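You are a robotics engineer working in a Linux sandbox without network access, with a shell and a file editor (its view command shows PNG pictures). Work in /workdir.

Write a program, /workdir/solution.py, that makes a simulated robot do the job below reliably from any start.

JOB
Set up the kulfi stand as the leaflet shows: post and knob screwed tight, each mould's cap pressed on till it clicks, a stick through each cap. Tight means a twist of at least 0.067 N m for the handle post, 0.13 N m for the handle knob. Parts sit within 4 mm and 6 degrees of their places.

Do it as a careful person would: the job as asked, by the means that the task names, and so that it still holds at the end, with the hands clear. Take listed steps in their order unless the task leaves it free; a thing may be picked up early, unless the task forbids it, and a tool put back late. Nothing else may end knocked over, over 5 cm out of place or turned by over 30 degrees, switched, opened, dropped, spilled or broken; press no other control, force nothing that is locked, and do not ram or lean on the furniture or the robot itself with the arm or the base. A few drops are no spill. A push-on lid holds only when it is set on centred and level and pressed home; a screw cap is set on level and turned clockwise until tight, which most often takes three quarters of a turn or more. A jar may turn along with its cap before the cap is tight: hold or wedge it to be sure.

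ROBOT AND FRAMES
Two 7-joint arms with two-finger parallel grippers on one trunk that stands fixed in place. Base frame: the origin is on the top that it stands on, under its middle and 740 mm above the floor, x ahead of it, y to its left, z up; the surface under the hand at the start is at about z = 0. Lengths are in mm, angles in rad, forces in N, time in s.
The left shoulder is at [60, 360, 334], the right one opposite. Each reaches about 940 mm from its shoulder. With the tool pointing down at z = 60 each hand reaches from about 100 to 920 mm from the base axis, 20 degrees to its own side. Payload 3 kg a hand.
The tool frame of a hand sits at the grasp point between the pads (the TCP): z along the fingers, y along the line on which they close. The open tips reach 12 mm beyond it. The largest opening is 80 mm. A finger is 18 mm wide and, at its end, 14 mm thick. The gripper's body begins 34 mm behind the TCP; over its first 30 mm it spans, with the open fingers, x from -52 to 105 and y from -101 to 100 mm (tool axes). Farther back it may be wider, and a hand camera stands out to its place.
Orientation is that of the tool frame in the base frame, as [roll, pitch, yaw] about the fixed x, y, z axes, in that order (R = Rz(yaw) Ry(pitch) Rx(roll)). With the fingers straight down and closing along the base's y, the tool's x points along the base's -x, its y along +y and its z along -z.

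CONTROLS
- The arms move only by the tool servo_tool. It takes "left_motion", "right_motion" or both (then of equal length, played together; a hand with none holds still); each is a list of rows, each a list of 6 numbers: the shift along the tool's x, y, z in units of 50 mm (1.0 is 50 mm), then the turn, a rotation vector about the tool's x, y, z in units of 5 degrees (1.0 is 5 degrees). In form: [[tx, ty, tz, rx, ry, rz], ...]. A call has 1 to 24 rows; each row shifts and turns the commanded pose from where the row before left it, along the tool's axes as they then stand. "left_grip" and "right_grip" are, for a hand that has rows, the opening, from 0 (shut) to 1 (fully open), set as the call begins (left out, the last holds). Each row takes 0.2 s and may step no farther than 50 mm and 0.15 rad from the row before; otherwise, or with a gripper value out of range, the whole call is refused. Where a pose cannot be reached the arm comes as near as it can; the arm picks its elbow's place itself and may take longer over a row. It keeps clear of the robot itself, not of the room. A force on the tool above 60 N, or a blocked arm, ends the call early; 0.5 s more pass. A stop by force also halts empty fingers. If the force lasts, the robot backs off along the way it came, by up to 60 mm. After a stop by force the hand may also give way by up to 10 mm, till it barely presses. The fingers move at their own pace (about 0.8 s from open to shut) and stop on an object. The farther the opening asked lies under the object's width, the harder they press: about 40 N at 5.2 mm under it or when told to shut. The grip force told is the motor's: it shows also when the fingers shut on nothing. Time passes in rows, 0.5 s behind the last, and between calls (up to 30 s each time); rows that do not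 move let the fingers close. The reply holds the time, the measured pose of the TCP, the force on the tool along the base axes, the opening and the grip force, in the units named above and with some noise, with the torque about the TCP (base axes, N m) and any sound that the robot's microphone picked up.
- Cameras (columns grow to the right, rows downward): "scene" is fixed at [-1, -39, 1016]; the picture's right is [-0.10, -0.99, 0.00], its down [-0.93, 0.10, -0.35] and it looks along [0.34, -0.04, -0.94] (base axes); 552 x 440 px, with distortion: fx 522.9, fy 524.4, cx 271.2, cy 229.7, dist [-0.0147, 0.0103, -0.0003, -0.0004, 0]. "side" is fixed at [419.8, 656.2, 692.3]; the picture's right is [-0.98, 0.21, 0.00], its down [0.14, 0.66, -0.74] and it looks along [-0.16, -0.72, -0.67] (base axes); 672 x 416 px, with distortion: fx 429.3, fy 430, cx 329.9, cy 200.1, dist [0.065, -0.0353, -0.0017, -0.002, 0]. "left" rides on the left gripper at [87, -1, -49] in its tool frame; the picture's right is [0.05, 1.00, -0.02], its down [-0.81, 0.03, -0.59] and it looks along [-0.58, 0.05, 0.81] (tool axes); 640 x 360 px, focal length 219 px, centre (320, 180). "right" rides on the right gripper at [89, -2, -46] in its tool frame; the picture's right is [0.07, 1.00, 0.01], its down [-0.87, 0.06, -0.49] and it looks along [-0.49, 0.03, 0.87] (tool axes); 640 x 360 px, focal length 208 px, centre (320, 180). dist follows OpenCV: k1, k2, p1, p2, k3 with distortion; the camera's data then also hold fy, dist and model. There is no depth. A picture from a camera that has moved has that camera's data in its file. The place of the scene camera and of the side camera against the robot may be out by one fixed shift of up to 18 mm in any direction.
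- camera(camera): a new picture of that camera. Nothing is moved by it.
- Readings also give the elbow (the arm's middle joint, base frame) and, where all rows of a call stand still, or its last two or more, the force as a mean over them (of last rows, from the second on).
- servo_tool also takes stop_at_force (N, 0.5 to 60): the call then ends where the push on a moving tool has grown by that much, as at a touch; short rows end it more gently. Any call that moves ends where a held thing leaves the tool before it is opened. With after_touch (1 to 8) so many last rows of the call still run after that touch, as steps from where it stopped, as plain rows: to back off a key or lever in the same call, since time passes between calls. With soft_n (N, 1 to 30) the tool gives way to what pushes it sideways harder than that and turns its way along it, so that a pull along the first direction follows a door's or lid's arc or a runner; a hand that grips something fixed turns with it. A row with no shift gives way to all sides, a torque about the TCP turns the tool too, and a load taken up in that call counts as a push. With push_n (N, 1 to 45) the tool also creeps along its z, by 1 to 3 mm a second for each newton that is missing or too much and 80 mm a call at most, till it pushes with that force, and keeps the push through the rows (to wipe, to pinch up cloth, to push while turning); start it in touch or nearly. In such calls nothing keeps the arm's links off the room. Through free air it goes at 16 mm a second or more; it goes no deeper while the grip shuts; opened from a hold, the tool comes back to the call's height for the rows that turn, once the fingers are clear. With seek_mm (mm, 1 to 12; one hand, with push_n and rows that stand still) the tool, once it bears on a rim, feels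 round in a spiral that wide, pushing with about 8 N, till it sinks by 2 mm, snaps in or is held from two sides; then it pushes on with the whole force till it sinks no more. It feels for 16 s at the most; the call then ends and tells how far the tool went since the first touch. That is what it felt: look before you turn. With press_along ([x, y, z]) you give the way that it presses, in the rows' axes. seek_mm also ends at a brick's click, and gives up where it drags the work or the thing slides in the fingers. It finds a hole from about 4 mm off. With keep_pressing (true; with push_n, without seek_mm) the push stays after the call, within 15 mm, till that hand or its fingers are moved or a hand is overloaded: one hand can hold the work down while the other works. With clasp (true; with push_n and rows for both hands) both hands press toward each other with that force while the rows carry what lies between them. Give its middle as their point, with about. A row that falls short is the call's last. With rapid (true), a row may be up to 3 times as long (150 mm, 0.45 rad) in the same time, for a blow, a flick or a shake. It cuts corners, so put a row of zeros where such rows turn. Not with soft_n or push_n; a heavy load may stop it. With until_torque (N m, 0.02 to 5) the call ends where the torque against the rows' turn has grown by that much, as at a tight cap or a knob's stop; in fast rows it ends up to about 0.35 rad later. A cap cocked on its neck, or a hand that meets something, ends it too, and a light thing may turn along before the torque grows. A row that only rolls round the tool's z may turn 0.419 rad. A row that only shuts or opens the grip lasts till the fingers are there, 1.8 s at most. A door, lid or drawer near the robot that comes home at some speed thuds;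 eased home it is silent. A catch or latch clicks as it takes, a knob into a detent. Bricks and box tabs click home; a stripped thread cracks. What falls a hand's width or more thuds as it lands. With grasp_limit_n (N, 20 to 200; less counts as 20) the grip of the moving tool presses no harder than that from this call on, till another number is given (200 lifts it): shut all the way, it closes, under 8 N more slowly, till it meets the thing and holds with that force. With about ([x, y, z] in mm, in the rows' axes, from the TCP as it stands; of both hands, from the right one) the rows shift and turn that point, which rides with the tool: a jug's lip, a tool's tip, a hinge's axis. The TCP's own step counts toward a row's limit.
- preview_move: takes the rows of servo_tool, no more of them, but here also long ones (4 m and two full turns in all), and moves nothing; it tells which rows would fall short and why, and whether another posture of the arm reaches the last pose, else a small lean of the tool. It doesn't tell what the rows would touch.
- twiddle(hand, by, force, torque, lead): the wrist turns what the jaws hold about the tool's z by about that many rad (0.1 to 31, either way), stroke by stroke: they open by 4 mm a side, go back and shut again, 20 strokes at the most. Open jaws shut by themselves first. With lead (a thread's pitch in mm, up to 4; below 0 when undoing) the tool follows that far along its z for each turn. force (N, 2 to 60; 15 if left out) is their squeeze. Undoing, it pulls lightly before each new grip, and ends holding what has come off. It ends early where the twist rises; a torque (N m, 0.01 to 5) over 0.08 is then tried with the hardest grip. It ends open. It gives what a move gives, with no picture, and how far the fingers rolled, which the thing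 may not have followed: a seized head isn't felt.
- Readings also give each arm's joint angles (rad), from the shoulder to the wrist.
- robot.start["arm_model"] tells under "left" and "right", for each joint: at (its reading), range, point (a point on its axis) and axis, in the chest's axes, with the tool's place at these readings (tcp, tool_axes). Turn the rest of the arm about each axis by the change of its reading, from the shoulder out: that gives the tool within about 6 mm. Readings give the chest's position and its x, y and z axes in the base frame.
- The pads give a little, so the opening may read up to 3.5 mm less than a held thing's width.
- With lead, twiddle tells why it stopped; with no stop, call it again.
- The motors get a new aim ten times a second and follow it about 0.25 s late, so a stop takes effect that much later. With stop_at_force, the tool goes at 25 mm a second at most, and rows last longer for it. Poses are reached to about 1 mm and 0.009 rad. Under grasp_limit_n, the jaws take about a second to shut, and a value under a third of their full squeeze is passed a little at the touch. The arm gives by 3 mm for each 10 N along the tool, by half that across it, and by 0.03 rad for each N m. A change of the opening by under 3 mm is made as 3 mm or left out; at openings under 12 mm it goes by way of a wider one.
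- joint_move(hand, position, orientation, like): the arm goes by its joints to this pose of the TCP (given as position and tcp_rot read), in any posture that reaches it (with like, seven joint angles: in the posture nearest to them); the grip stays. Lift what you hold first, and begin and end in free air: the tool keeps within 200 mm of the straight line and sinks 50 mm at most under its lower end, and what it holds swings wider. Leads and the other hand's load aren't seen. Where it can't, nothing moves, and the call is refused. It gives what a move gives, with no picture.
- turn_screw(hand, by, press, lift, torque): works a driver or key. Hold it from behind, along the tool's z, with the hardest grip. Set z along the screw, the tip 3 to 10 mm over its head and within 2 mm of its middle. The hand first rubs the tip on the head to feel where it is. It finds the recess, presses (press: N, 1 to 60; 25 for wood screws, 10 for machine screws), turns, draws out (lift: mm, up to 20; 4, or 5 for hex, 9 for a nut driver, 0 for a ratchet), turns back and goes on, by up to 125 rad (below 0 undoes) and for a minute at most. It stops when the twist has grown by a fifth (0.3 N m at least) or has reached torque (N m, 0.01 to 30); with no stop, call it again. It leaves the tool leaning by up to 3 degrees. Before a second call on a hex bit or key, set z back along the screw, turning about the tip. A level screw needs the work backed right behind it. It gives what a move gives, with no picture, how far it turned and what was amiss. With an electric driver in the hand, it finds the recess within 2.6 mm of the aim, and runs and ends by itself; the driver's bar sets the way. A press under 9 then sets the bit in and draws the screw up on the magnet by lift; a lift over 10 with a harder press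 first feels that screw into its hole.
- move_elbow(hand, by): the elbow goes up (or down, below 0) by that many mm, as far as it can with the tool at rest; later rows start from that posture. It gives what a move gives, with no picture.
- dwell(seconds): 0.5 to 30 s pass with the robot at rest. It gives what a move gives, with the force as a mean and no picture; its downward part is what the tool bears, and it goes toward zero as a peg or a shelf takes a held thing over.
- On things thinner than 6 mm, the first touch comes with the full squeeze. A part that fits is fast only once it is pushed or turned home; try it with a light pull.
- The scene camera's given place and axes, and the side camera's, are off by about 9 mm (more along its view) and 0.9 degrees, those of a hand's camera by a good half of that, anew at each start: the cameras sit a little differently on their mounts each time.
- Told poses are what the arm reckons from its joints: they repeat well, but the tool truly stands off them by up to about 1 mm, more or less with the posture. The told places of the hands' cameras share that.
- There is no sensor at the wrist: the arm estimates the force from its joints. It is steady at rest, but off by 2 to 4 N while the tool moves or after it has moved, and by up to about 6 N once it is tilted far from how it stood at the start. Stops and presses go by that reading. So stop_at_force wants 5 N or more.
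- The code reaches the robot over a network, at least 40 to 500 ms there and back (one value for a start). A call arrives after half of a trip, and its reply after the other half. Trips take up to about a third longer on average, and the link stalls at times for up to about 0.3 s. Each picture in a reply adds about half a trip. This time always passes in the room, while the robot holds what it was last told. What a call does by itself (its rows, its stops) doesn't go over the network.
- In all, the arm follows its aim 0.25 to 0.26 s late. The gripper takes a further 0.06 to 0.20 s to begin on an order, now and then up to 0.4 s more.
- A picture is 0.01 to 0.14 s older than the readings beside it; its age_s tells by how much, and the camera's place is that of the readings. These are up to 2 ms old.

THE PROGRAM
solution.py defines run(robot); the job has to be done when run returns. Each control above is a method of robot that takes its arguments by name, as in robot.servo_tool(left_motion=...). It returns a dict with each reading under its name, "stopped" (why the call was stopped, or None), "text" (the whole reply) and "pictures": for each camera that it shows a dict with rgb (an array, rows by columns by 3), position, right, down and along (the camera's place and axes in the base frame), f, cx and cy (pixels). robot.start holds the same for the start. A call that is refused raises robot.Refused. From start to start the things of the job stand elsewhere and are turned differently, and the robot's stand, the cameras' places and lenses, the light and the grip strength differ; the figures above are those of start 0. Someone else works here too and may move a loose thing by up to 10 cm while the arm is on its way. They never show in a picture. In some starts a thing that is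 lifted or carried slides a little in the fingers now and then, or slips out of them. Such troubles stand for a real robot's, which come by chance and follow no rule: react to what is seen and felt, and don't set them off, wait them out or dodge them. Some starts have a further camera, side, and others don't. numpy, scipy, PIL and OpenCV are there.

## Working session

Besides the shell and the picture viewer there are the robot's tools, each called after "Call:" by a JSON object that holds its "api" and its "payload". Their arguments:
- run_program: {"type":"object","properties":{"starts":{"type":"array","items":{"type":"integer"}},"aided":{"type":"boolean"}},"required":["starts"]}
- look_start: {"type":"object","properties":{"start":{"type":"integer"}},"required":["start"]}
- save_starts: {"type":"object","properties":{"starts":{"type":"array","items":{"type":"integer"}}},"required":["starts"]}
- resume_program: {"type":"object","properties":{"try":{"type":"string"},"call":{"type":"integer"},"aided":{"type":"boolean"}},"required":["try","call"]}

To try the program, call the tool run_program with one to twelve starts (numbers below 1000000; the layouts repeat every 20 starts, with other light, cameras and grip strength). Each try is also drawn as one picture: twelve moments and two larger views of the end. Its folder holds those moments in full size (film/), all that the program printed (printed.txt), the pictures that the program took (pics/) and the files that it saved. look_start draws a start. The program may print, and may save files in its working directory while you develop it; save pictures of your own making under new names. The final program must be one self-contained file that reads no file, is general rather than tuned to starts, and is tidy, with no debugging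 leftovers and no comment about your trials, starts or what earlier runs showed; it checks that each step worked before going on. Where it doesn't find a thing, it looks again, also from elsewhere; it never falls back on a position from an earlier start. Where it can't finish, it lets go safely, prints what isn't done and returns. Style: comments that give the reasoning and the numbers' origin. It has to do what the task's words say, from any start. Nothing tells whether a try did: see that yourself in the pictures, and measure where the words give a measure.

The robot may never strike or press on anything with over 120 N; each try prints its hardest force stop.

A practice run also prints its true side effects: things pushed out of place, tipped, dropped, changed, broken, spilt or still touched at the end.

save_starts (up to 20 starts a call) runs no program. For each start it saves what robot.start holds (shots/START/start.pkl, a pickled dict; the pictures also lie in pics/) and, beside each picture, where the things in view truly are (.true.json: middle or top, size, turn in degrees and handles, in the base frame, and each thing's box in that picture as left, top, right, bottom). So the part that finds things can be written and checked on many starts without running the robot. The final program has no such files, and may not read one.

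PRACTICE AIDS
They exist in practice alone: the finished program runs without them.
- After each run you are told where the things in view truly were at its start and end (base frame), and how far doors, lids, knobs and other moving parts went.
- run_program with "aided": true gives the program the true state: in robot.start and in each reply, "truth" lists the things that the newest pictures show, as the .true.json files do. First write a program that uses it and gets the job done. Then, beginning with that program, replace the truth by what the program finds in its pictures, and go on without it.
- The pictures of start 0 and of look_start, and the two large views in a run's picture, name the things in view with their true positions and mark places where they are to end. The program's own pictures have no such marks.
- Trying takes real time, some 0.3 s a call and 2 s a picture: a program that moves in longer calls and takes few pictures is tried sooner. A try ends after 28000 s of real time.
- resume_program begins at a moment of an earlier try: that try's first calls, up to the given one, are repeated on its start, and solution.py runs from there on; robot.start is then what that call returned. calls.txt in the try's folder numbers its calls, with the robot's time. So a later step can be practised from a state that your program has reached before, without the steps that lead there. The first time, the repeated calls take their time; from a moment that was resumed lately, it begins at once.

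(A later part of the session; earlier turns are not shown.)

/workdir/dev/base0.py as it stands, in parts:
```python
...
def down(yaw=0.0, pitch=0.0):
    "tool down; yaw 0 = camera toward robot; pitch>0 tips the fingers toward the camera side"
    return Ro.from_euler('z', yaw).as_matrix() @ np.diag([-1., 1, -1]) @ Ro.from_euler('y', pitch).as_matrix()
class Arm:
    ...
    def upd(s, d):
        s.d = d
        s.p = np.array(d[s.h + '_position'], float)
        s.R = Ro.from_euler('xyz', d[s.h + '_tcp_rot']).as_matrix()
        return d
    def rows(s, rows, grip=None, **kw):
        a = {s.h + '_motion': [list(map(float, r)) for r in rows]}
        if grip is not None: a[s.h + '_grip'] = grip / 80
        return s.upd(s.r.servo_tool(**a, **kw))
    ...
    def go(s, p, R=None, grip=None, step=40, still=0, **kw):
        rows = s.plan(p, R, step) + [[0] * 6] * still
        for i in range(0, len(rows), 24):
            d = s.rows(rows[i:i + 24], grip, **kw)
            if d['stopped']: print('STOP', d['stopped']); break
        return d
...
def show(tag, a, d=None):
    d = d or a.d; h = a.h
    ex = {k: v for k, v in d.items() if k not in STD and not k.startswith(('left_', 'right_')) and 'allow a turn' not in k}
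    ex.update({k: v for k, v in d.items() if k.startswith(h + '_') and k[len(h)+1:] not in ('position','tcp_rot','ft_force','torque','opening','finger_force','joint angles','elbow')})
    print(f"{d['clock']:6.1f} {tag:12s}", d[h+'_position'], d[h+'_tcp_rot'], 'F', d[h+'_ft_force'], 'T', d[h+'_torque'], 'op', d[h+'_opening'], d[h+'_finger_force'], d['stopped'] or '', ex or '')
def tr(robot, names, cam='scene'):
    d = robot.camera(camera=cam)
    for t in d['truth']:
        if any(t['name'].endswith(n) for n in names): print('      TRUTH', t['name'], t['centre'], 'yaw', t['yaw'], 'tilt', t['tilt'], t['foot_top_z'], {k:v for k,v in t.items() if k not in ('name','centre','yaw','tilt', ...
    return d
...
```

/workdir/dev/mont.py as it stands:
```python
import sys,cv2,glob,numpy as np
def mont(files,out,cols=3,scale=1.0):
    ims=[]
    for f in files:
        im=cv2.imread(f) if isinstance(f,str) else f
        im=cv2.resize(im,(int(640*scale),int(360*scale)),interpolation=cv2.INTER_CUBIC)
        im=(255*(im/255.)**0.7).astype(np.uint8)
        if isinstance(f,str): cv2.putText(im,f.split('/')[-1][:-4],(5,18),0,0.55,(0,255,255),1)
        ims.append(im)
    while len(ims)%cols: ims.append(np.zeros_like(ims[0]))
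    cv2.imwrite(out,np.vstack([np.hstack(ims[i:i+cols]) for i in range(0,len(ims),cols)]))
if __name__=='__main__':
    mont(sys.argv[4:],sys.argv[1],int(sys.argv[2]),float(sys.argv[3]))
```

```bash
cd /workdir; head -30 runs/003_start0/printed.txt | cut -c1-600; python3 -c "
import json
for i in [0,20,6,26,46,15,35,55]:
    t=json.load(open(f'shots/{i}/pics/000_scene.true.json'))['things']
    print('---',i)
    d={}
    for x in t: d.setdefault(x['name'],[]).append(x)
    for k,v in d.items():
        print(' ',k,v[0]['size'],v[0]['yaw'],[(int(x['centre'][0]),int(x['centre'][1]),int(x['foot_top_z'][0]))+((x['tilt'],) if x['tilt'] else ()) for x in (v if 'stick' not in k else [v[0],v[-1]])])
"; python3 dev/mont.py v/a.png 3 1.0 $(ls runs/003_start0/pics/*.png | grep -v 000_ | sed -n '1,5p;9,11p') shots/26/pics/000_side.png
```

```text
   3.2 go           [331.2, 99.4, 250.7] [3.142, 0.0, -3.142] F [-0.5, 0.2, 0.9] T [0.05, -0.11, 0.06] op 80.0 0.0  
   4.9 zero         [330.0, 100.4, 249.9] [3.142, 0.0, -3.142] F [-0.7, 0.7, 0.3] T [0.05, -0.06, 0.06] op 80.0 0.1  {'left_mean force': [-0.41, 0.26, 0.79]}
   5.8 zero         [330.2, 100.2, 250.1] [3.142, 0.0, -3.142] F [-0.8, 0.7, 0.4] T [0.03, -0.05, 0.06] op 80.0 0.1  {'left_mean force': [-0.77, 0.61, 0.35]}
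[98, 233, 15] {'stopped': None, 'left hand would fall short': 'row 5, 6, 7, 8, 9 (row 5: joint 4 at its end (1 is at the shoulder); short by 37.0 mm and 0.0 rad; no clear posture reaches the last pose from here)', 'pictures': {}}
[188, 349, 60] {'stopped': None, 'left hand would fall short': 'row 5, 6, 7, 8, 9 (row 5: joint 2, 4 at its end (1 is at the shoulder); short by 37.0 mm and 0.0 rad; no clear posture reaches the last pose from here)', 'pictures': {}}
[0, 0, 100] {'stopped': None, 'left hand would fall short': "row 8, 9, 10 (row 8: the arm would meet the robot's body; short by 33.0 mm and 0.0 rad; no clear posture reaches the last pose from here)", 'pictures': {}}
[-26, 73, 15] {'stopped': None, 'left hand would fall short': "row 8, 9, 10, 11 (row 8: the arm would meet the robot's body; short by 13.0 mm and 0.035 rad; no clear posture reaches the last pose from here; it does with the tool turned by [-0.105, -0.244, 0.0] rad about the base axes)", 'pictures': {}}
[253, 177, 70] {'stopped': None, 'every row is in reach': '', 'pictures': {}}
  11.3 at           [253.0, 176.4, 64.6] [3.142, 0.0, -3.142] F [0.8, -1.9, -0.2] T [0.27, 0.16, 0.1] op 40.0 0.0  
[-0.443, -0.885, 1.752, 2.962, 1.604, 0.866, -0.211]
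  12.7 grip         [253.2, 177.0, 64.7] [3.142, 0.0, -3.142] F [0.9, -1.5, -0.2] T [0.32, 0.15, 0.04] op 14.9 39.9  {'left_mean force': [0.97, -1.66, -0.17]}
  13.8 grip         [253.2, 177.0, 64.7] [3.142, 0.0, -3.142] F [0.9, -1.7, -0.2] T [0.32, 0.16, 0.04] op 14.9 40.6  {'left_mean force': [0.94, -1.58, -0.19]}
      TRUTH handle post [253.0, 177.0, 48.0] yaw -124.0 tilt 0 [7.0, 88.0] 
  20.1 above        [300.1, -28.7, 125.7] [3.142, 0.0, -3.142] F [-0.2, -2.0, 0.5] T [0.3, -0.03, 0.02] op 14.9 40.5  {'left_mean force': [-0.18, -1.83, 0.4]}
      TRUTH kulfi stand [300.0, -29.0, 31.0] yaw -86.0 tilt 0 [0.0, 63.0] 
      TRUTH handle post [300.0, -29.0, 109.0] yaw -124.0 tilt 0 [69.0, 149.0] 
  24.6 R            [328.2, -262.2, 184.6] [3.08, 0.037, 2.374] F [-0.3, 0.2, -0.6] T [-0.07, -0.15, -0.01] op 80.0 0.1  {'right hand out of reach, approached as far as the arm can': 'row 4 (row 4: the arm would meet the other arm; short by 9.0 mm and 0.122 rad)'}
  26.2 down         [300.4, -28.5, 124.7] [3.142, 0.0, -3.142] F [-0.7, -1.9, 1.0] T [0.29, -0.06, -0.01] op 14.9 40.1  {'left_mean force': [-0.63, -1.88, 1.03]}
  27.6 down         [300.5, -28.7, 123.4] [3.142, 0.0, -3.142] F [-0.5, -1.3, 1.2] T [0.22, -0.02, 0.01] op 14.9 40.5  {'left_mean force': [-0.53, -1.39, 1.19]}
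  28.9 down         [300.2, -28.4, 122.3] [3.142, 0.0, -3.142] F [-0.4, -1.4, 0.8] T [0.23, 0.0, -0.03] op 14.9 39.7  {'left_mean force': [-0.37, -1.41, 0.92]}
  30.2 down         [300.2, -28.4, 122.3] [3.142, 0.0, -3.142] F [-0.4, -1.3, 0.9] T [0.22, 0.0, -0.02] op 14.9 40.0  {'left_mean force': [-0.38, -1.44, 0.89]}
  31.6 down         [300.3, -28.5, 121.2] [3.142, 0.0, -3.142] F [0.1, -1.4, 1.1] T [0.19, 0.09, -0.02] op 14.9 39.6  {'left_mean force': [0.06, -1.45, 1.0]}
  32.9 down         [300.3, -28.6, 119.9] [3.142, 0.0, -3.142] F [-0.1, -1.3, 1.1] T [0.17, 0.01, -0.04] op 14.9 39.7  {'left_mean force': [0.08, -1.3, 1.07]}
  34.2 down         [300.2, -28.5, 119.1] [3.142, 0.0, -3.142] F [-0.4, -1.2, 1.1] T [0.19, -0.01, -0.01] op 14.9 40.2  {'left_mean force': [-0.31, -1.22, 1.08]}
  35.6 down         [300.3, -28.4, 117.9] [3.142, 0.0, -3.142] F [-0.4, -0.9, 1.1] T [0.16, -0.04, -0.05] op 14.9 39.7  {'left_mean force': [-0.44, -0.9, 0.96]}
  36.9 down         [300.4, -28.5, 116.7] [3.142, 0.0, -3.142] F [-0.2, -0.7, 1.2] T [0.1, 0.0, -0.04] op 14.9 40.1  {'left_mean force': [-0.18, -0.67, 1.07]}
  38.2 down         [300.1, -28.5, 115.5] [3.142, 0.0, -3.142] F [-0.2, -1.1, 0.9] T [0.04, 0.0, 0.01] op 14.9 40.1  {'left_mean force': [-0.28, -1.1, 0.81]}
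  39.6 down         [299.7, -28.8, 114.1] [3.14, 0.002, -3.142] F [-2.8, -1.1, -0.6] T [0.14, -0.1, 0.02] op 14.9 40.6  {'left_mean force': [-2.26, -1.07, -0.11]}
  40.9 down         [299.9, -28.9, 114.1] [3.142, 0.0, -3.142] F [-5.1, -0.3, 2.6] T [0.15, -0.25, 0.02] op 14.9 40.3  {'left_mean force': [-4.26, -0.25, 2.06]}
      TRUTH kulfi stand [300.0, -29.0, 31.0] yaw -86.0 tilt 0 [0.0, 63.0] 
--- 0
  kulfi stand [166.0, 166.0, 63.0] -86.0 [(300, -29, 0)]
  kulfi mould [39.0, 39.0, 79.0] 138.0 [(320, 325, 8), (460, 16, 0), (458, 139, 8), (458, 328, 8), (383, 246, 8), (384, 182, 8)]
  kulfi stick [6.0, 6.0, 121.0] 102.0 [(452, -174, 8), (490, -357, 8)]
  handle post [15.0, 15.0, 80.0] -124.0 [(253, 177, 8)]
  handle knob [29.0, 29.0, 23.0] 136.0 [(98, 233, 0)]
  kulfi mould cap [45.0, 44.0, 17.0] 97.0 [(168, -275, 0)]
--- 20
  kulfi stand [166.0, 166.0, 63.0] -86.0 [(300, -29, 0)]
  kulfi mould [39.0, 39.0, 79.0] 138.0 [(320, 325, 8), (460, 16, 0), (458, 138, 8), (458, 328, 8), (384, 246, 8), (384, 182, 8)]
  kulfi stick [6.0, 6.0, 121.0] 102.0 [(452, -174, 8), (490, -357, 8)]
  handle post [15.0, 15.0, 80.0] -124.0 [(253, 177, 8)]
  handle knob [29.0, 29.0, 23.0] 136.0 [(99, 233, 0)]
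  kulfi mould cap [45.0, 44.0, 17.0] 97.0 [(168, -275, 0)]
--- 6
  kulfi stand [167.0, 167.0, 63.0] -81.0 [(285, 164, -10)]
  kulfi mould [39.0, 39.0, 80.0] 150.0 [(244, 452, -2), (409, 333, -2), (407, 224, -10), (341, 521, -2), (319, 412, -2), (351, 322, -2)]
  kulfi stick [6.0, 6.0, 122.0] 100.0 [(434, 3, -2), (467, -182, -2)]
  handle post [15.0, 15.0, 81.0] 112.0 [(188, 349, -2)]
  handle knob [29.0, 29.0, 23.0] -72.0 [(92, 466, -10)]
  kulfi mould cap [45.0, 44.0, 17.0] -139.0 [(123, -88, -10)]
--- 26
  kulfi stand [167.0, 167.0, 63.0] -81.0 [(285, 164, -10)]
  kulfi mould [39.0, 39.0, 80.0] 150.0 [(244, 452, -2), (409, 333, -2), (407, 224, -10), (341, 521, -2), (319, 412, -2), (351, 322, -2)]
  kulfi stick [6.0, 6.0, 122.0] 100.0 [(434, 3, -2), (467, -182, -2)]
  handle post [15.0, 15.0, 81.0] 111.0 [(188, 349, -2)]
  handle knob [29.0, 29.0, 23.0] -72.0 [(92, 466, -10)]
  kulfi mould cap [45.0, 44.0, 17.0] -139.0 [(123, -88, -10)]
--- 46
  kulfi stand [167.0, 167.0, 63.0] -81.0 [(285, 164, -10)]
  kulfi mould [39.0, 39.0, 80.0] 150.0 [(244, 452, -2), (409, 333, -2), (407, 224, -10), (341, 521, -2), (319, 412, -2), (351, 322, -2)]
  kulfi stick [6.0, 6.0, 122.0] 100.0 [(434, 3, -2), (467, -182, -2)]
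  handle post [15.0, 15.0, 81.0] 111.0 [(188, 349, -2)]
  handle knob [29.0, 29.0, 23.0] -72.0 [(92, 466, -10)]
  kulfi mould cap [45.0, 44.0, 17.0] -139.0 [(123, -88, -10)]
--- 15
  kulfi stand [174.0, 174.0, 65.0] -59.0 [(275, -72, -10)]
  kulfi mould [41.0, 41.0, 83.0] -54.0 [(168, 262, -2), (170, 168, -2), (250, 91, -2), (382, 60, -10), (257, 223, -2), (304, 149, -2)]
  kulfi stick [6.0, 6.0, 127.0] 121.0 [(479, -145, -2), (579, -313, -2)]
  handle post [16.0, 16.0, 84.0] -138.0 [(119, 84, -2)]
  handle knob [30.0, 30.0, 24.0] 36.0 [(-26, 73, -10)]
  kulfi mould cap [47.0, 46.0, 18.0] 145.0 [(226, -364, -10)]
--- 35
  kulfi stand [174.0, 174.0, 65.0] -59.0 [(275, -72, -10)]
  kulfi mould [41.0, 41.0, 83.0] -54.0 [(168, 262, -2), (170, 168, -2), (250, 91, -2), (382, 60, -10), (257, 223, -2), (304, 149, -2)]
  kulfi stick [6.0, 6.0, 127.0] 121.0 [(479, -145, -2), (579, -313, -2)]
  handle post [16.0, 16.0, 84.0] -138.0 [(119, 84, -2)]
  handle knob [30.0, 30.0, 24.0] 36.0 [(-26, 73, -10)]
  kulfi mould cap [47.0, 46.0, 18.0] 145.0 [(226, -364, -10)]
--- 55
  kulfi stand [174.0, 174.0, 65.0] -59.0 [(275, -72, -10)]
  kulfi mould [41.0, 41.0, 83.0] -54.0 [(168, 262, -2), (170, 168, -2), (250, 91, -2), (382, 60, -10), (257, 223, -2), (304, 149, -2)]
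  kulfi stick [6.0, 6.0, 127.0] 121.0 [(479, -145, -2), (579, -313, -2)]
  handle post [16.0, 16.0, 84.0] -138.0 [(119, 84, -2)]
  handle knob [30.0, 30.0, 24.0] 36.0 [(-26, 73, -10)]
  kulfi mould cap [47.0, 46.0, 18.0] 145.0 [(226, -364, -10)]
```

View /workdir/v/a.png

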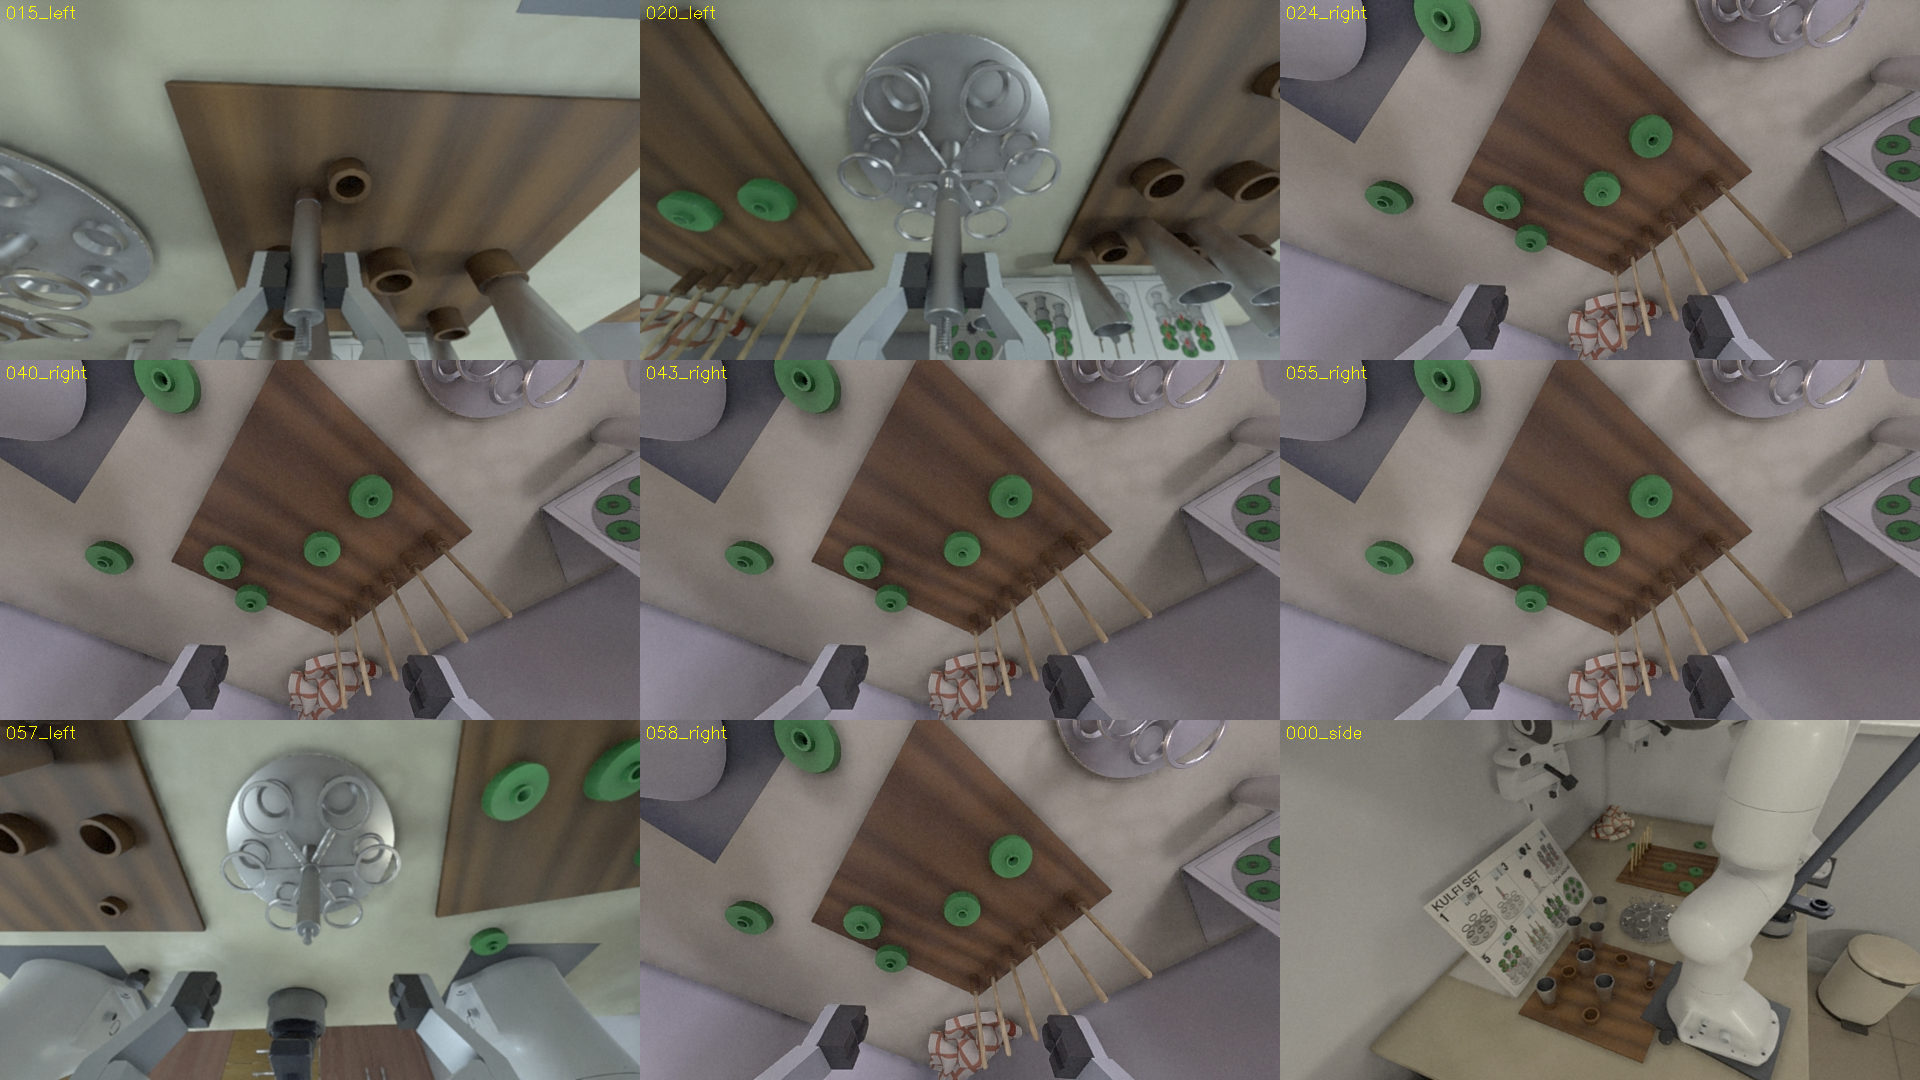

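```bash
cd /workdir && cat dev/base0.py > solution.py; cat >> solution.py <<'EOF'
def run(robot):
    L, R = Arm(robot, 'left'), Arm(robot, 'right')
    S = np.array([285., -160])
    R.go([400, -520, 300], down(0))
    L.go([330, 43, 250], down(0), grip=40); L.go([247, 43, 150], down(0), still=1); L.go([247, 43, 68], down(0), step=20, still=1); show('at', L)
    L.rows([Z], grip=0); show('grip', L)
    L.go([247, 43, 170], down(0), step=20); L.go([*S, 170], down(0), step=25, still=1); L.go([*S, 136], down(0), step=15, still=2); show('above', L)
    L.rows([Z]*6, push_n=6, seek_mm=4); show('seek', L)
    tr(robot, ['post'], 'left')
    L.rows([Z]*2); show('zero', L)
    L.rows([[0,0,2/50,0,0,0],Z,Z]); show('down2', L)
    L.rows([Z]*2); show('zero', L)
    L.rows([Z]*2); show('zero', L)
    L.rows([[0,0,-2/50,0,0,0],Z,Z]); show('up2', L)
    d = L.upd(robot.twiddle(hand='left', by=31, force=15, lead=1.06, torque=0.08)); show('twiddle', L)
    print(d['text'][-400:])
    tr(robot, ['post', 'stand'], 'left')
    L.go([*S, L.p[2]], down(0.5), still=2); show('back', L)
    L.rows([Z], grip=0); L.rows([Z]*3); show('grip', L)
    for i in range(8):
        L.rows([[0,0,0,0,0,0.5],Z,Z,Z]); show('turn', L)
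    tr(robot, ['post', 'stand'], 'left')
    L.rows([Z], grip=40); L.rows([Z]*3); show('open', L)
    tr(robot, ['post', 'stand'], 'left')
    L.go(L.p + [0, 0, 80], down(0), grip=60)
    L.go([287, 156, 200], down(0)); L.go([287, 156, 130], down(0), still=1); robot.camera(camera='left'); robot.camera(camera='side')
    print('#'*1500)
EOF
```

```text
(no output)
```

Call:
{"api": "run_program", "payload": {"starts": [3], "aided": true}}

```text
start 3: the program ran to its end; ended at 126 s after 37 calls; force stops 0; side effects: the hand isn't clear of kulfi post; picture: runs/005_start3/film.png
truly, at the start (base frame, mm): kulfi stand middle [285.0, -160.0, 30.0], turned -96.0 degrees; kulfi mould middle [337.0, 195.0, 48.0], turned 80.0 degrees; kulfi stick middle [445.0, -333.0, 72.0], turned 84.0 degrees; kulfi mould middle [386.0, 109.0, 48.0], turned -118.0 degrees; kulfi stick middle [440.0, -376.0, 72.0], turned 84.0 degrees; kulfi mould middle [366.0, -22.0, 48.0], turned -111.0 degrees; kulfi stick middle [436.0, -418.0, 72.0], turned 84.0 degrees; kulfi mould middle [407.0, 182.0, 48.0], turned 136.0 degrees; kulfi stick middle [432.0, -460.0, 72.0], turned 84.0 degrees; kulfi mould middle [470.0, 65.0, 48.0], turned 132.0 degrees; kulfi stick middle [428.0, -503.0, 72.0], turned 84.0 degrees; kulfi mould middle [451.0, -133.0, 39.0], turned -150.0 degrees; kulfi stick middle [423.0, -545.0, 72.0], turned 84.0 degrees; handle post middle [247.0, 43.0, 49.0], turned 14.0 degrees; handle knob middle [287.0, 156.0, 16.0], turned 76.0 degrees; kulfi mould cap middle [234.0, -362.0, 12.0], turned -10.0 degrees
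truly, at the end (base frame, mm): kulfi stand middle [287.0, -158.0, 30.0], turned -99.0 degrees; kulfi mould middle [337.0, 195.0, 48.0], turned 80.0 degrees; kulfi stick middle [445.0, -333.0, 72.0], turned 84.0 degrees; kulfi mould middle [386.0, 109.0, 48.0], turned -118.0 degrees; kulfi stick middle [440.0, -376.0, 72.0], turned 84.0 degrees; kulfi mould middle [366.0, -22.0, 48.0], turned -111.0 degrees; kulfi stick middle [436.0, -418.0, 72.0], turned 84.0 degrees; kulfi mould middle [407.0, 182.0, 48.0], turned 136.0 degrees; kulfi stick middle [432.0, -460.0, 72.0], turned 84.0 degrees; kulfi mould middle [470.0, 65.0, 48.0], turned 132.0 degrees; kulfi stick middle [428.0, -503.0, 72.0], turned 84.0 degrees; kulfi mould middle [451.0, -133.0, 39.0], turned -150.0 degrees; kulfi stick middle [423.0, -545.0, 72.0], turned 84.0 degrees; handle post middle [287.0, -158.0, 101.0], turned -97.0 degrees; handle knob middle [287.0, 156.0, 16.0], turned 76.0 degrees; kulfi mould cap middle [234.0, -362.0, 12.0], turned -10.0 degrees
1, -1.16, -2.6]}
 116.6 turn         [286.1, -158.4, 120.9] [-3.138, -0.003, -2.449] F [-4.1, -1.0, -2.5] T [0.04, -0.24, 0.12] op 16.8 31.9  {'left_mean force': [-4.18, -1.16, -2.59]}
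 118.1 turn         [286.1, -158.4, 120.9] [-3.138, -0.003, -2.449] F [-4.2, -1.0, -2.5] T [0.01, -0.24, 0.11] op 16.8 32.0  {'left_mean force': [-4.19, -1.13, -2.61]}
 119.6 turn         [286.1, -158.4, 120.9] [-3.138, -0.003, -2.449] F [-4.1, -1.2, -2.9] T [0.04, -0.23, 0.11] op 16.8 32.1  {'left_mean force': [-4.2, -1.13, -2.63]}
      TRUTH kulfi stand [287.0, -158.0, 30.0] yaw -99.0 tilt 0 [-6.0, 66.0] 
      TRUTH handle post [287.0, -158.0, 101.0] yaw -97.0 tilt 0 [55.0, 147.0] 
 122.2 open         [286.4, -158.4, 120.8] [-3.138, -0.003, -2.449] F [-2.2, -0.2, -2.1] T [-0.02, -0.26, 0.11] op 39.9 0.0  {'left_mean force': [-2.09, -0.2, -2.22]}
      TRUTH kulfi stand [287.0, -158.0, 30.0] yaw -99.0 tilt 0 [-6.0, 66.0] 
      TRUTH handle post [287.0, -158.0, 101.0] yaw -97.0 tilt 0 [55.0, 147.0] 
############################################################################################################################################################################################################################################################################################################################################################################################################################################################################################################################################################################################################################################################################################################################################################################################################################################################################################################################################################################################################################################################################################################################################################################################################################################################################################################################################################################################################################################################################################################################################################
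```

```bash
cd /workdir; grep -v '###' runs/004_start3/printed.txt | cut -c1-400; cat runs/004_start3/calls.txt | tail -22 | tr '\n' ';'
```

```text
grep: runs/004_start3/printed.txt: No such file or directory
cat: runs/004_start3/calls.txt: No such file or directory
```

```bash
cd /workdir && grep -v '###' runs/005_start3/printed.txt | cut -c1-330; cat runs/005_start3/calls.txt | tail -22 | tr '\n' ';'
```

```text
   6.6 at           [247.1, 43.3, 67.8] [3.141, 0.0, -3.142] F [-0.4, 0.8, -1.1] T [-0.02, 0.01, 0.12] op 39.9 0.0  
   7.9 grip         [247.1, 43.4, 67.9] [3.139, -0.005, -3.142] F [-1.4, 0.9, 0.1] T [-0.04, -0.06, 0.15] op 17.1 31.9  {'left_mean force': [-1.11, 0.82, -0.39]}
  14.2 above        [284.7, -160.5, 136.8] [-3.14, 0.0, 3.14] F [-1.6, -0.2, 1.0] T [-0.02, -0.18, 0.01] op 17.1 31.7  {'left_mean force': [-1.65, -0.38, 1.0]}
  32.5 seek         [284.5, -160.4, 123.4] [3.142, 0.003, -3.121] F [0.5, -0.6, 3.7] T [-0.02, -0.29, 0.04] op 17.1 32.0  {'the left tool went since the first touch': [-0.5, -0.2, -0.1], 'left_mean force': [-0.97, 0.68, 4.58]}
      TRUTH handle post [284.0, -161.0, 104.0] yaw 15.0 tilt 0 [59.0, 150.0] 
  33.8 zero         [284.5, -160.4, 123.4] [3.142, 0.002, -3.121] F [0.3, -0.7, 3.5] T [0.0, -0.25, 0.05] op 17.1 31.9  {'left_mean force': [0.51, -0.55, 3.63]}
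  35.0 down2        [284.4, -160.4, 123.3] [-3.14, 0.003, -3.136] F [0.9, 1.1, 8.1] T [0.03, -0.13, 0.02] op 17.1 31.9  {'left_mean force': [0.87, 1.11, 8.1]}
  36.3 zero         [284.4, -160.4, 123.3] [-3.14, 0.003, -3.136] F [1.0, 1.1, 8.2] T [0.01, -0.16, 0.03] op 17.1 32.4  {'left_mean force': [0.88, 1.07, 8.1]}
  37.5 zero         [284.4, -160.4, 123.3] [-3.14, 0.003, -3.136] F [0.9, 0.9, 8.2] T [0.0, -0.17, 0.01] op 17.1 31.7  {'left_mean force': [0.93, 1.05, 8.03]}
  38.7 up2          [284.4, -160.4, 123.3] [-3.14, 0.003, -3.136] F [1.3, 0.4, 5.9] T [-0.05, -0.18, 0.02] op 17.1 32.6  {'left_mean force': [1.27, 0.29, 5.85]}
 103.3 twiddle      [283.0, -155.8, 120.4] [-3.133, -0.014, -1.929] F [-0.6, -0.2, -1.3] T [0.11, -0.08, -0.01] op 27.9 0.1  {'fingers rolled': 20.769, 'strokes': 7, 'left_mean force': [-0.55, 0.15, -1.99]}
.142]
right_ft_force: [-0.4, 1.0, -0.5]
right_mean force: [-0.58, 0.99, -0.59]
right_torque: [-0.14, 0.0, -0.02]
right_opening: 80.1
right_finger_force: 0.2
right_joint angles: [-0.347, -0.497, -0.091, 2.653, -0.052, 0.986, -0.398]
right_elbow: [-16.0, -339.9, 651.1]
chest position: [-0.0, 0.1, 334.0]
chest axes: [[1.0, 0.0, 0.0], [0.0, 1.0, 0.0], [0.0, 0.0, 1.0]]
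fingers rolled: 20.769
strokes: 7
      TRUTH kulfi stand [283.0, -156.0, 30.0] yaw -99.0 tilt 0 [-6.0, 66.0] 
      TRUTH handle post [283.0, -156.0, 101.0] yaw -100.0 tilt 0 [55.0, 147.0] 
 105.3 back         [284.8, -159.0, 120.4] [3.142, -0.007, -2.438] F [-0.9, 1.9, -1.1] T [-0.15, -0.14, 0.09] op 27.9 0.1  {'left hand out of reach, approached as far as the arm can': 'row 5 (row 5: joint 7 at its end (1 is at the shoulder); short by 0.0 mm and 0.087 rad)'}
 107.7 grip         [283.9, -159.1, 120.9] [-3.138, -0.004, -2.439] F [-3.6, 2.5, -1.6] T [-0.1, -0.16, 0.07] op 16.8 31.6  {'left_mean force': [-3.7, 2.5, -1.6]}
 109.2 turn         [285.5, -158.7, 120.8] [-3.138, 0.0, -2.447] F [-1.0, 2.2, -1.7] T [0.06, -0.32, 0.13] op 16.8 32.4  {'left_mean force': [-1.62, 2.14, -1.41]}
 110.7 turn         [286.1, -158.5, 120.9] [-3.138, -0.002, -2.449] F [-4.2, -1.3, -2.7] T [0.05, -0.28, 0.12] op 16.8 32.4  {'left_mean force': [-3.97, -1.06, -2.53]}
 112.2 turn         [286.1, -158.5, 120.9] [-3.138, -0.002, -2.449] F [-4.2, -1.4, -2.5] T [0.06, -0.26, 0.11] op 16.8 32.2  {'left_mean force': [-4.21, -1.19, -2.62]}
 113.6 turn         [286.1, -158.5, 120.9] [-3.138, -0.002, -2.449] F [-4.0, -0.9, -2.7] T [0.02, -0.24, 0.11] op 16.8 32.6  {'left_mean force': [-4.2, -1.18, -2.63]}
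 115.1 turn         [286.1, -158.5, 120.9] [-3.138, -0.003, -2.449] F [-4.2, -1.1, -2.7] T [0.04, -0.25, 0.1] op 16.8 31.8  {'left_mean force': [-4.21, -1.16, -2.6]}
 116.6 turn         [286.1, -158.4, 120.9] [-3.138, -0.003, -2.449] F [-4.1, -1.0, -2.5] T [0.04, -0.24, 0.12] op 16.8 31.9  {'left_mean force': [-4.18, -1.16, -2.59]}
 118.1 turn         [286.1, -158.4, 120.9] [-3.138, -0.003, -2.449] F [-4.2, -1.0, -2.5] T [0.01, -0.24, 0.11] op 16.8 32.0  {'left_mean force': [-4.19, -1.13, -2.61]}
 119.6 turn         [286.1, -158.4, 120.9] [-3.138, -0.003, -2.449] F [-4.1, -1.2, -2.9] T [0.04, -0.23, 0.11] op 16.8 32.1  {'left_mean force': [-4.2, -1.13, -2.63]}
      TRUTH kulfi stand [287.0, -158.0, 30.0] yaw -99.0 tilt 0 [-6.0, 66.0] 
      TRUTH handle post [287.0, -158.0, 101.0] yaw -97.0 tilt 0 [55.0, 147.0] 
 122.2 open         [286.4, -158.4, 120.8] [-3.138, -0.003, -2.449] F [-2.2, -0.2, -2.1] T [-0.02, -0.26, 0.11] op 39.9 0.0  {'left_mean force': [-2.09, -0.2, -2.22]}
      TRUTH kulfi stand [287.0, -158.0, 30.0] yaw -99.0 tilt 0 [-6.0, 66.0] 
      TRUTH handle post [287.0, -158.0, 101.0] yaw -97.0 tilt 0 [55.0, 147.0] 
16 103.3 s twiddle;17 103.5 s camera;18 105.3 s servo_tool;19 106.4 s servo_tool;20 107.7 s servo_tool;21 109.2 s servo_tool;22 110.7 s servo_tool;23 112.2 s servo_tool;24 113.6 s servo_tool;25 115.1 s servo_tool;26 116.6 s servo_tool;27 118.1 s servo_tool;28 119.6 s servo_tool;29 119.7 s camera;30 120.9 s servo_tool;31 122.2 s servo_tool;32 122.3 s camera;33 123.8 s servo_tool;34 124.7 s servo_tool;35 125.5 s servo_tool;36 125.7 s camera;37 126.0 s camera;
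```

View /workdir/runs/005_start3/film.png

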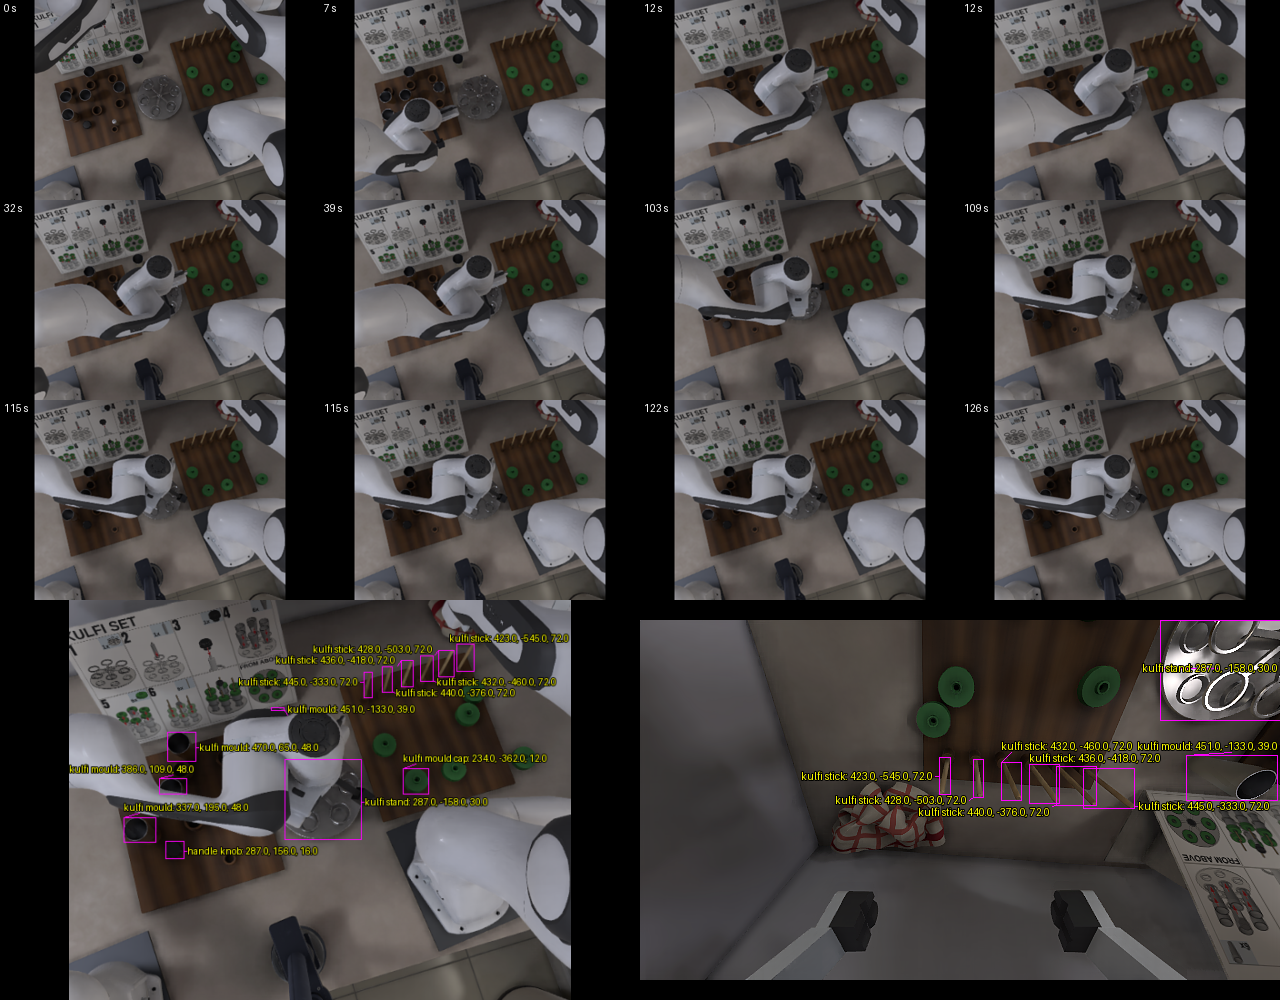

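```bash
cd /workdir && cat > dev/base1.py <<'EOF'
import numpy as np, pickle, time, cv2
from scipy.spatial.transform import Rotation as Ro
np.set_printoptions(precision=2, suppress=True, linewidth=200)
Z = [0.] * 6
def down(yaw=0.0, pitch=0.0, roll=0.0):
    return Ro.from_euler('z', yaw).as_matrix() @ np.diag([-1., 1, -1]) @ Ro.from_euler('XY', [roll, pitch]).as_matrix()
class Arm:
    def __init__(s, robot, hand):
        s.r, s.h = robot, hand
        s.sg = 1 if hand == 'left' else -1
        s.S = np.array([60., 360 * s.sg, 0])
        s.upd(robot.start); s.cmd = s.pose.copy()
    def az(s, p): return np.arctan2(p[1] - s.S[1], p[0] - s.S[0])
    def upd(s, d):
        s.d = d
        s.p = np.array(d[s.h + '_position'], float)
        s.R = Ro.from_euler('xyz', d[s.h + '_tcp_rot']).as_matrix()
        y, r, p = Ro.from_matrix(s.R @ np.diag([-1., 1, -1])).as_euler('ZXY')
        g = s.az(s.p) + s.sg * d[s.h + '_joint angles'][6]
        y += 2 * np.pi * round((g - y) / (2 * np.pi))
        s.pose = np.array([*s.p, y, p, -r])
        s.F = np.array(d.get(s.h + '_mean force', d[s.h + '_ft_force'])); s.T = np.array(d[s.h + '_torque']); s.op = d[s.h + '_opening']
        return d
    def sync(s): s.cmd = s.pose.copy()
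    def rowsfor(s, poses):
        out = []; a = s.cmd
        for b in poses:
            Ra = down(*a[3:])
            out.append([float(x) for x in (*(Ra.T @ (b[:3] - a[:3]) / 50), *(np.degrees(Ro.from_matrix(Ra.T @ down(*b[3:])).as_rotvec()) / 5))])
            out[-1] = [round(x, 6) for x in out[-1]]
            a = b
        return out
    def play(s, poses, grip=None, **kw):
        for i in range(0, len(poses), 24):
            a = {s.h + '_motion': s.rowsfor(poses[i:i + 24])}
            if grip is not None: a[s.h + '_grip'] = grip / 80
            d = s.upd(s.r.servo_tool(**a, **kw))
            s.cmd = poses[i:i + 24][-1].copy()
            short = any('out of reach' in k for k in d)
            if d['stopped'] or short or 'push_n' in kw: s.sync()
            if d['stopped'] or short: show('!!', s); break
        return d
    def line(s, a, b, step=40, turn=0.14):
        n = max(1, int(np.ceil(max(np.linalg.norm(b[:3] - a[:3]) / step, np.linalg.norm(b[3:] - a[3:]) / turn))))
        return [a + (b - a) * (i + 1) / n for i in range(n)]
    def go(s, p=None, yaw=None, pitch=None, roll=0, grip=None, step=40, turn=0.14, still=0, **kw):
        b = s.cmd.copy()
        if p is not None: b[:3] = p
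        if yaw is not None: b[3] = yaw; b[4] = 0
        if pitch is not None: b[4] = pitch
        b[5] = roll
        return s.play(s.line(s.cmd, b, step, turn) + [b] * still, grip, **kw)
    def stay(s, n=1, grip=None, **kw): return s.play([s.cmd.copy()] * n, grip, **kw)
    def by(s, dx=0, dy=0, dz=0, dyaw=0, **kw):
        return s.go(s.cmd[:3] + [dx, dy, dz], s.cmd[3] + dyaw, s.cmd[4], s.cmd[5], **kw)
    def snap(s): return s.r.camera(camera=s.h)
STD = ('stopped','text','clock','truth','pictures','chest position','chest axes')
LOG = open('log.txt', 'w')
def log(*a): print(*a, file=LOG, flush=True)
def show(tag, a, d=None):
    d = d or a.d; h = a.h
    ex = {k: v for k, v in d.items() if k not in STD and not k.startswith(('left_', 'right_')) and 'allow a turn' not in k}
    ex.update({k: v for k, v in d.items() if k.startswith(h + '_') and k[len(h)+1:] not in ('mean force','position','tcp_rot','ft_force','torque','opening','finger_force','joint angles','elbow')})
    log(f"{d['clock']:6.1f} {tag:8s}", a.p, np.round(np.degrees(a.pose[3:]),1), 'e', np.round(a.p - a.cmd[:3], 1), round(np.degrees(a.pose[3]-a.cmd[3]),1), 'F', np.round(a.F,1), 'T', a.T, 'op', d[h+'_opening'], d[h+'_finger_force'], d['stopped'] or '', ex or '')
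def tr(robot, names, cam='scene', near=None):
    d = robot.camera(camera=cam)
    for t in d['truth']:
        if any(t['name'].endswith(n) for n in names) and (near is None or np.hypot(*(np.array(t['centre'][:2]) - near[:2])) < 100): log('      TRUTH', t['name'], t['centre'], 'yaw', t['yaw'], 'tilt', t['tilt'], t['foot_top_z'], {k:v for k,v in t.items() if k not in ('name','centre','yaw','tilt','foot_top_z','size','box')} or '')
    return d
def truth(d, name): return [t for t in d['truth'] if t['name'].endswith(name)]
EOF
cat dev/base1.py > solution.py; cat >> solution.py <<'EOF'
def run(robot):
    L, R = Arm(robot, 'left'), Arm(robot, 'right')
    S = np.array([285., -160]); az = L.az(S)
    R.go([400, -520, 300], 0)
    L.go([330, 43, 250], 0, grip=40); show('go', L); L.go([247, 43, 150], still=1); show('go', L); L.go([247, 43, 68], step=20, still=1); show('at', L)
    L.stay(grip=0); show('grip', L)
    L.go([247, 43, 170], step=20); L.go([*S, 170], az + 1.7, step=25, still=1); L.go([*S, 136], step=15, still=2); show('above', L)
    L.go([*S, 120], step=2, stop_at_force=6); show('down', L)
    z = L.p[2]
    tr(robot, ['post'], 'left')
    for k in range(8):
        L.go([*S, z], az + 1.7, still=1, grip=0); show('grip', L)
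        d = L.go([*S, z - 0.8], az + 1.7 - 4.7, turn=0.14, until_torque=0.1); show('turn', L)
        z -= 0.8
        tr(robot, ['post', 'stand'], 'left')
        L.stay(3); show('rest', L)
        L.stay(grip=32); L.stay(2); show('open', L)
        L.go(None, az + 1.7, turn=0.4)
    L.go(L.p + [0, 0, 80], 0, grip=60)
EOF
```

```text
(no output)
```

Call:
{"api": "run_program", "payload": {"starts": [3], "aided": true}}

```text
start 3: the program ran to its end; ended at 113 s after 70 calls; force stops 0; side effects: none; picture: runs/006_start3/film.png
truly, at the start (base frame, mm): kulfi stand middle [285.0, -160.0, 30.0], turned -96.0 degrees; kulfi mould middle [337.0, 195.0, 48.0], turned 80.0 degrees; kulfi stick middle [445.0, -333.0, 72.0], turned 84.0 degrees; kulfi mould middle [386.0, 109.0, 48.0], turned -118.0 degrees; kulfi stick middle [440.0, -376.0, 72.0], turned 84.0 degrees; kulfi mould middle [366.0, -22.0, 48.0], turned -111.0 degrees; kulfi stick middle [436.0, -418.0, 72.0], turned 84.0 degrees; kulfi mould middle [407.0, 182.0, 48.0], turned 136.0 degrees; kulfi stick middle [432.0, -460.0, 72.0], turned 84.0 degrees; kulfi mould middle [470.0, 65.0, 48.0], turned 132.0 degrees; kulfi stick middle [428.0, -503.0, 72.0], turned 84.0 degrees; kulfi mould middle [451.0, -133.0, 39.0], turned -150.0 degrees; kulfi stick middle [423.0, -545.0, 72.0], turned 84.0 degrees; handle post middle [247.0, 43.0, 49.0], turned 14.0 degrees; handle knob middle [287.0, 156.0, 16.0], turned 76.0 degrees; kulfi mould cap middle [234.0, -362.0, 12.0], turned -10.0 degrees
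truly, at the end (base frame, mm): kulfi stand middle [285.0, -160.0, 30.0], turned -97.0 degrees; kulfi mould middle [337.0, 195.0, 48.0], turned 80.0 degrees; kulfi stick middle [445.0, -333.0, 72.0], turned 84.0 degrees; kulfi mould middle [386.0, 109.0, 48.0], turned -118.0 degrees; kulfi stick middle [440.0, -376.0, 72.0], turned 84.0 degrees; kulfi mould middle [366.0, -22.0, 48.0], turned -111.0 degrees; kulfi stick middle [436.0, -418.0, 72.0], turned 84.0 degrees; kulfi mould middle [407.0, 182.0, 48.0], turned 136.0 degrees; kulfi stick middle [432.0, -460.0, 72.0], turned 84.0 degrees; kulfi mould middle [470.0, 65.0, 48.0], turned 132.0 degrees; kulfi stick middle [428.0, -503.0, 72.0], turned 84.0 degrees; kulfi mould middle [451.0, -133.0, 39.0], turned -150.0 degrees; kulfi stick middle [423.0, -545.0, 72.0], turned 84.0 degrees; handle post middle [285.0, -160.0, 101.0], turned 119.0 degrees; handle knob middle [287.0, 156.0, 16.0], turned 76.0 degrees; kulfi mould cap middle [234.0, -362.0, 12.0], turned -10.0 degrees
```

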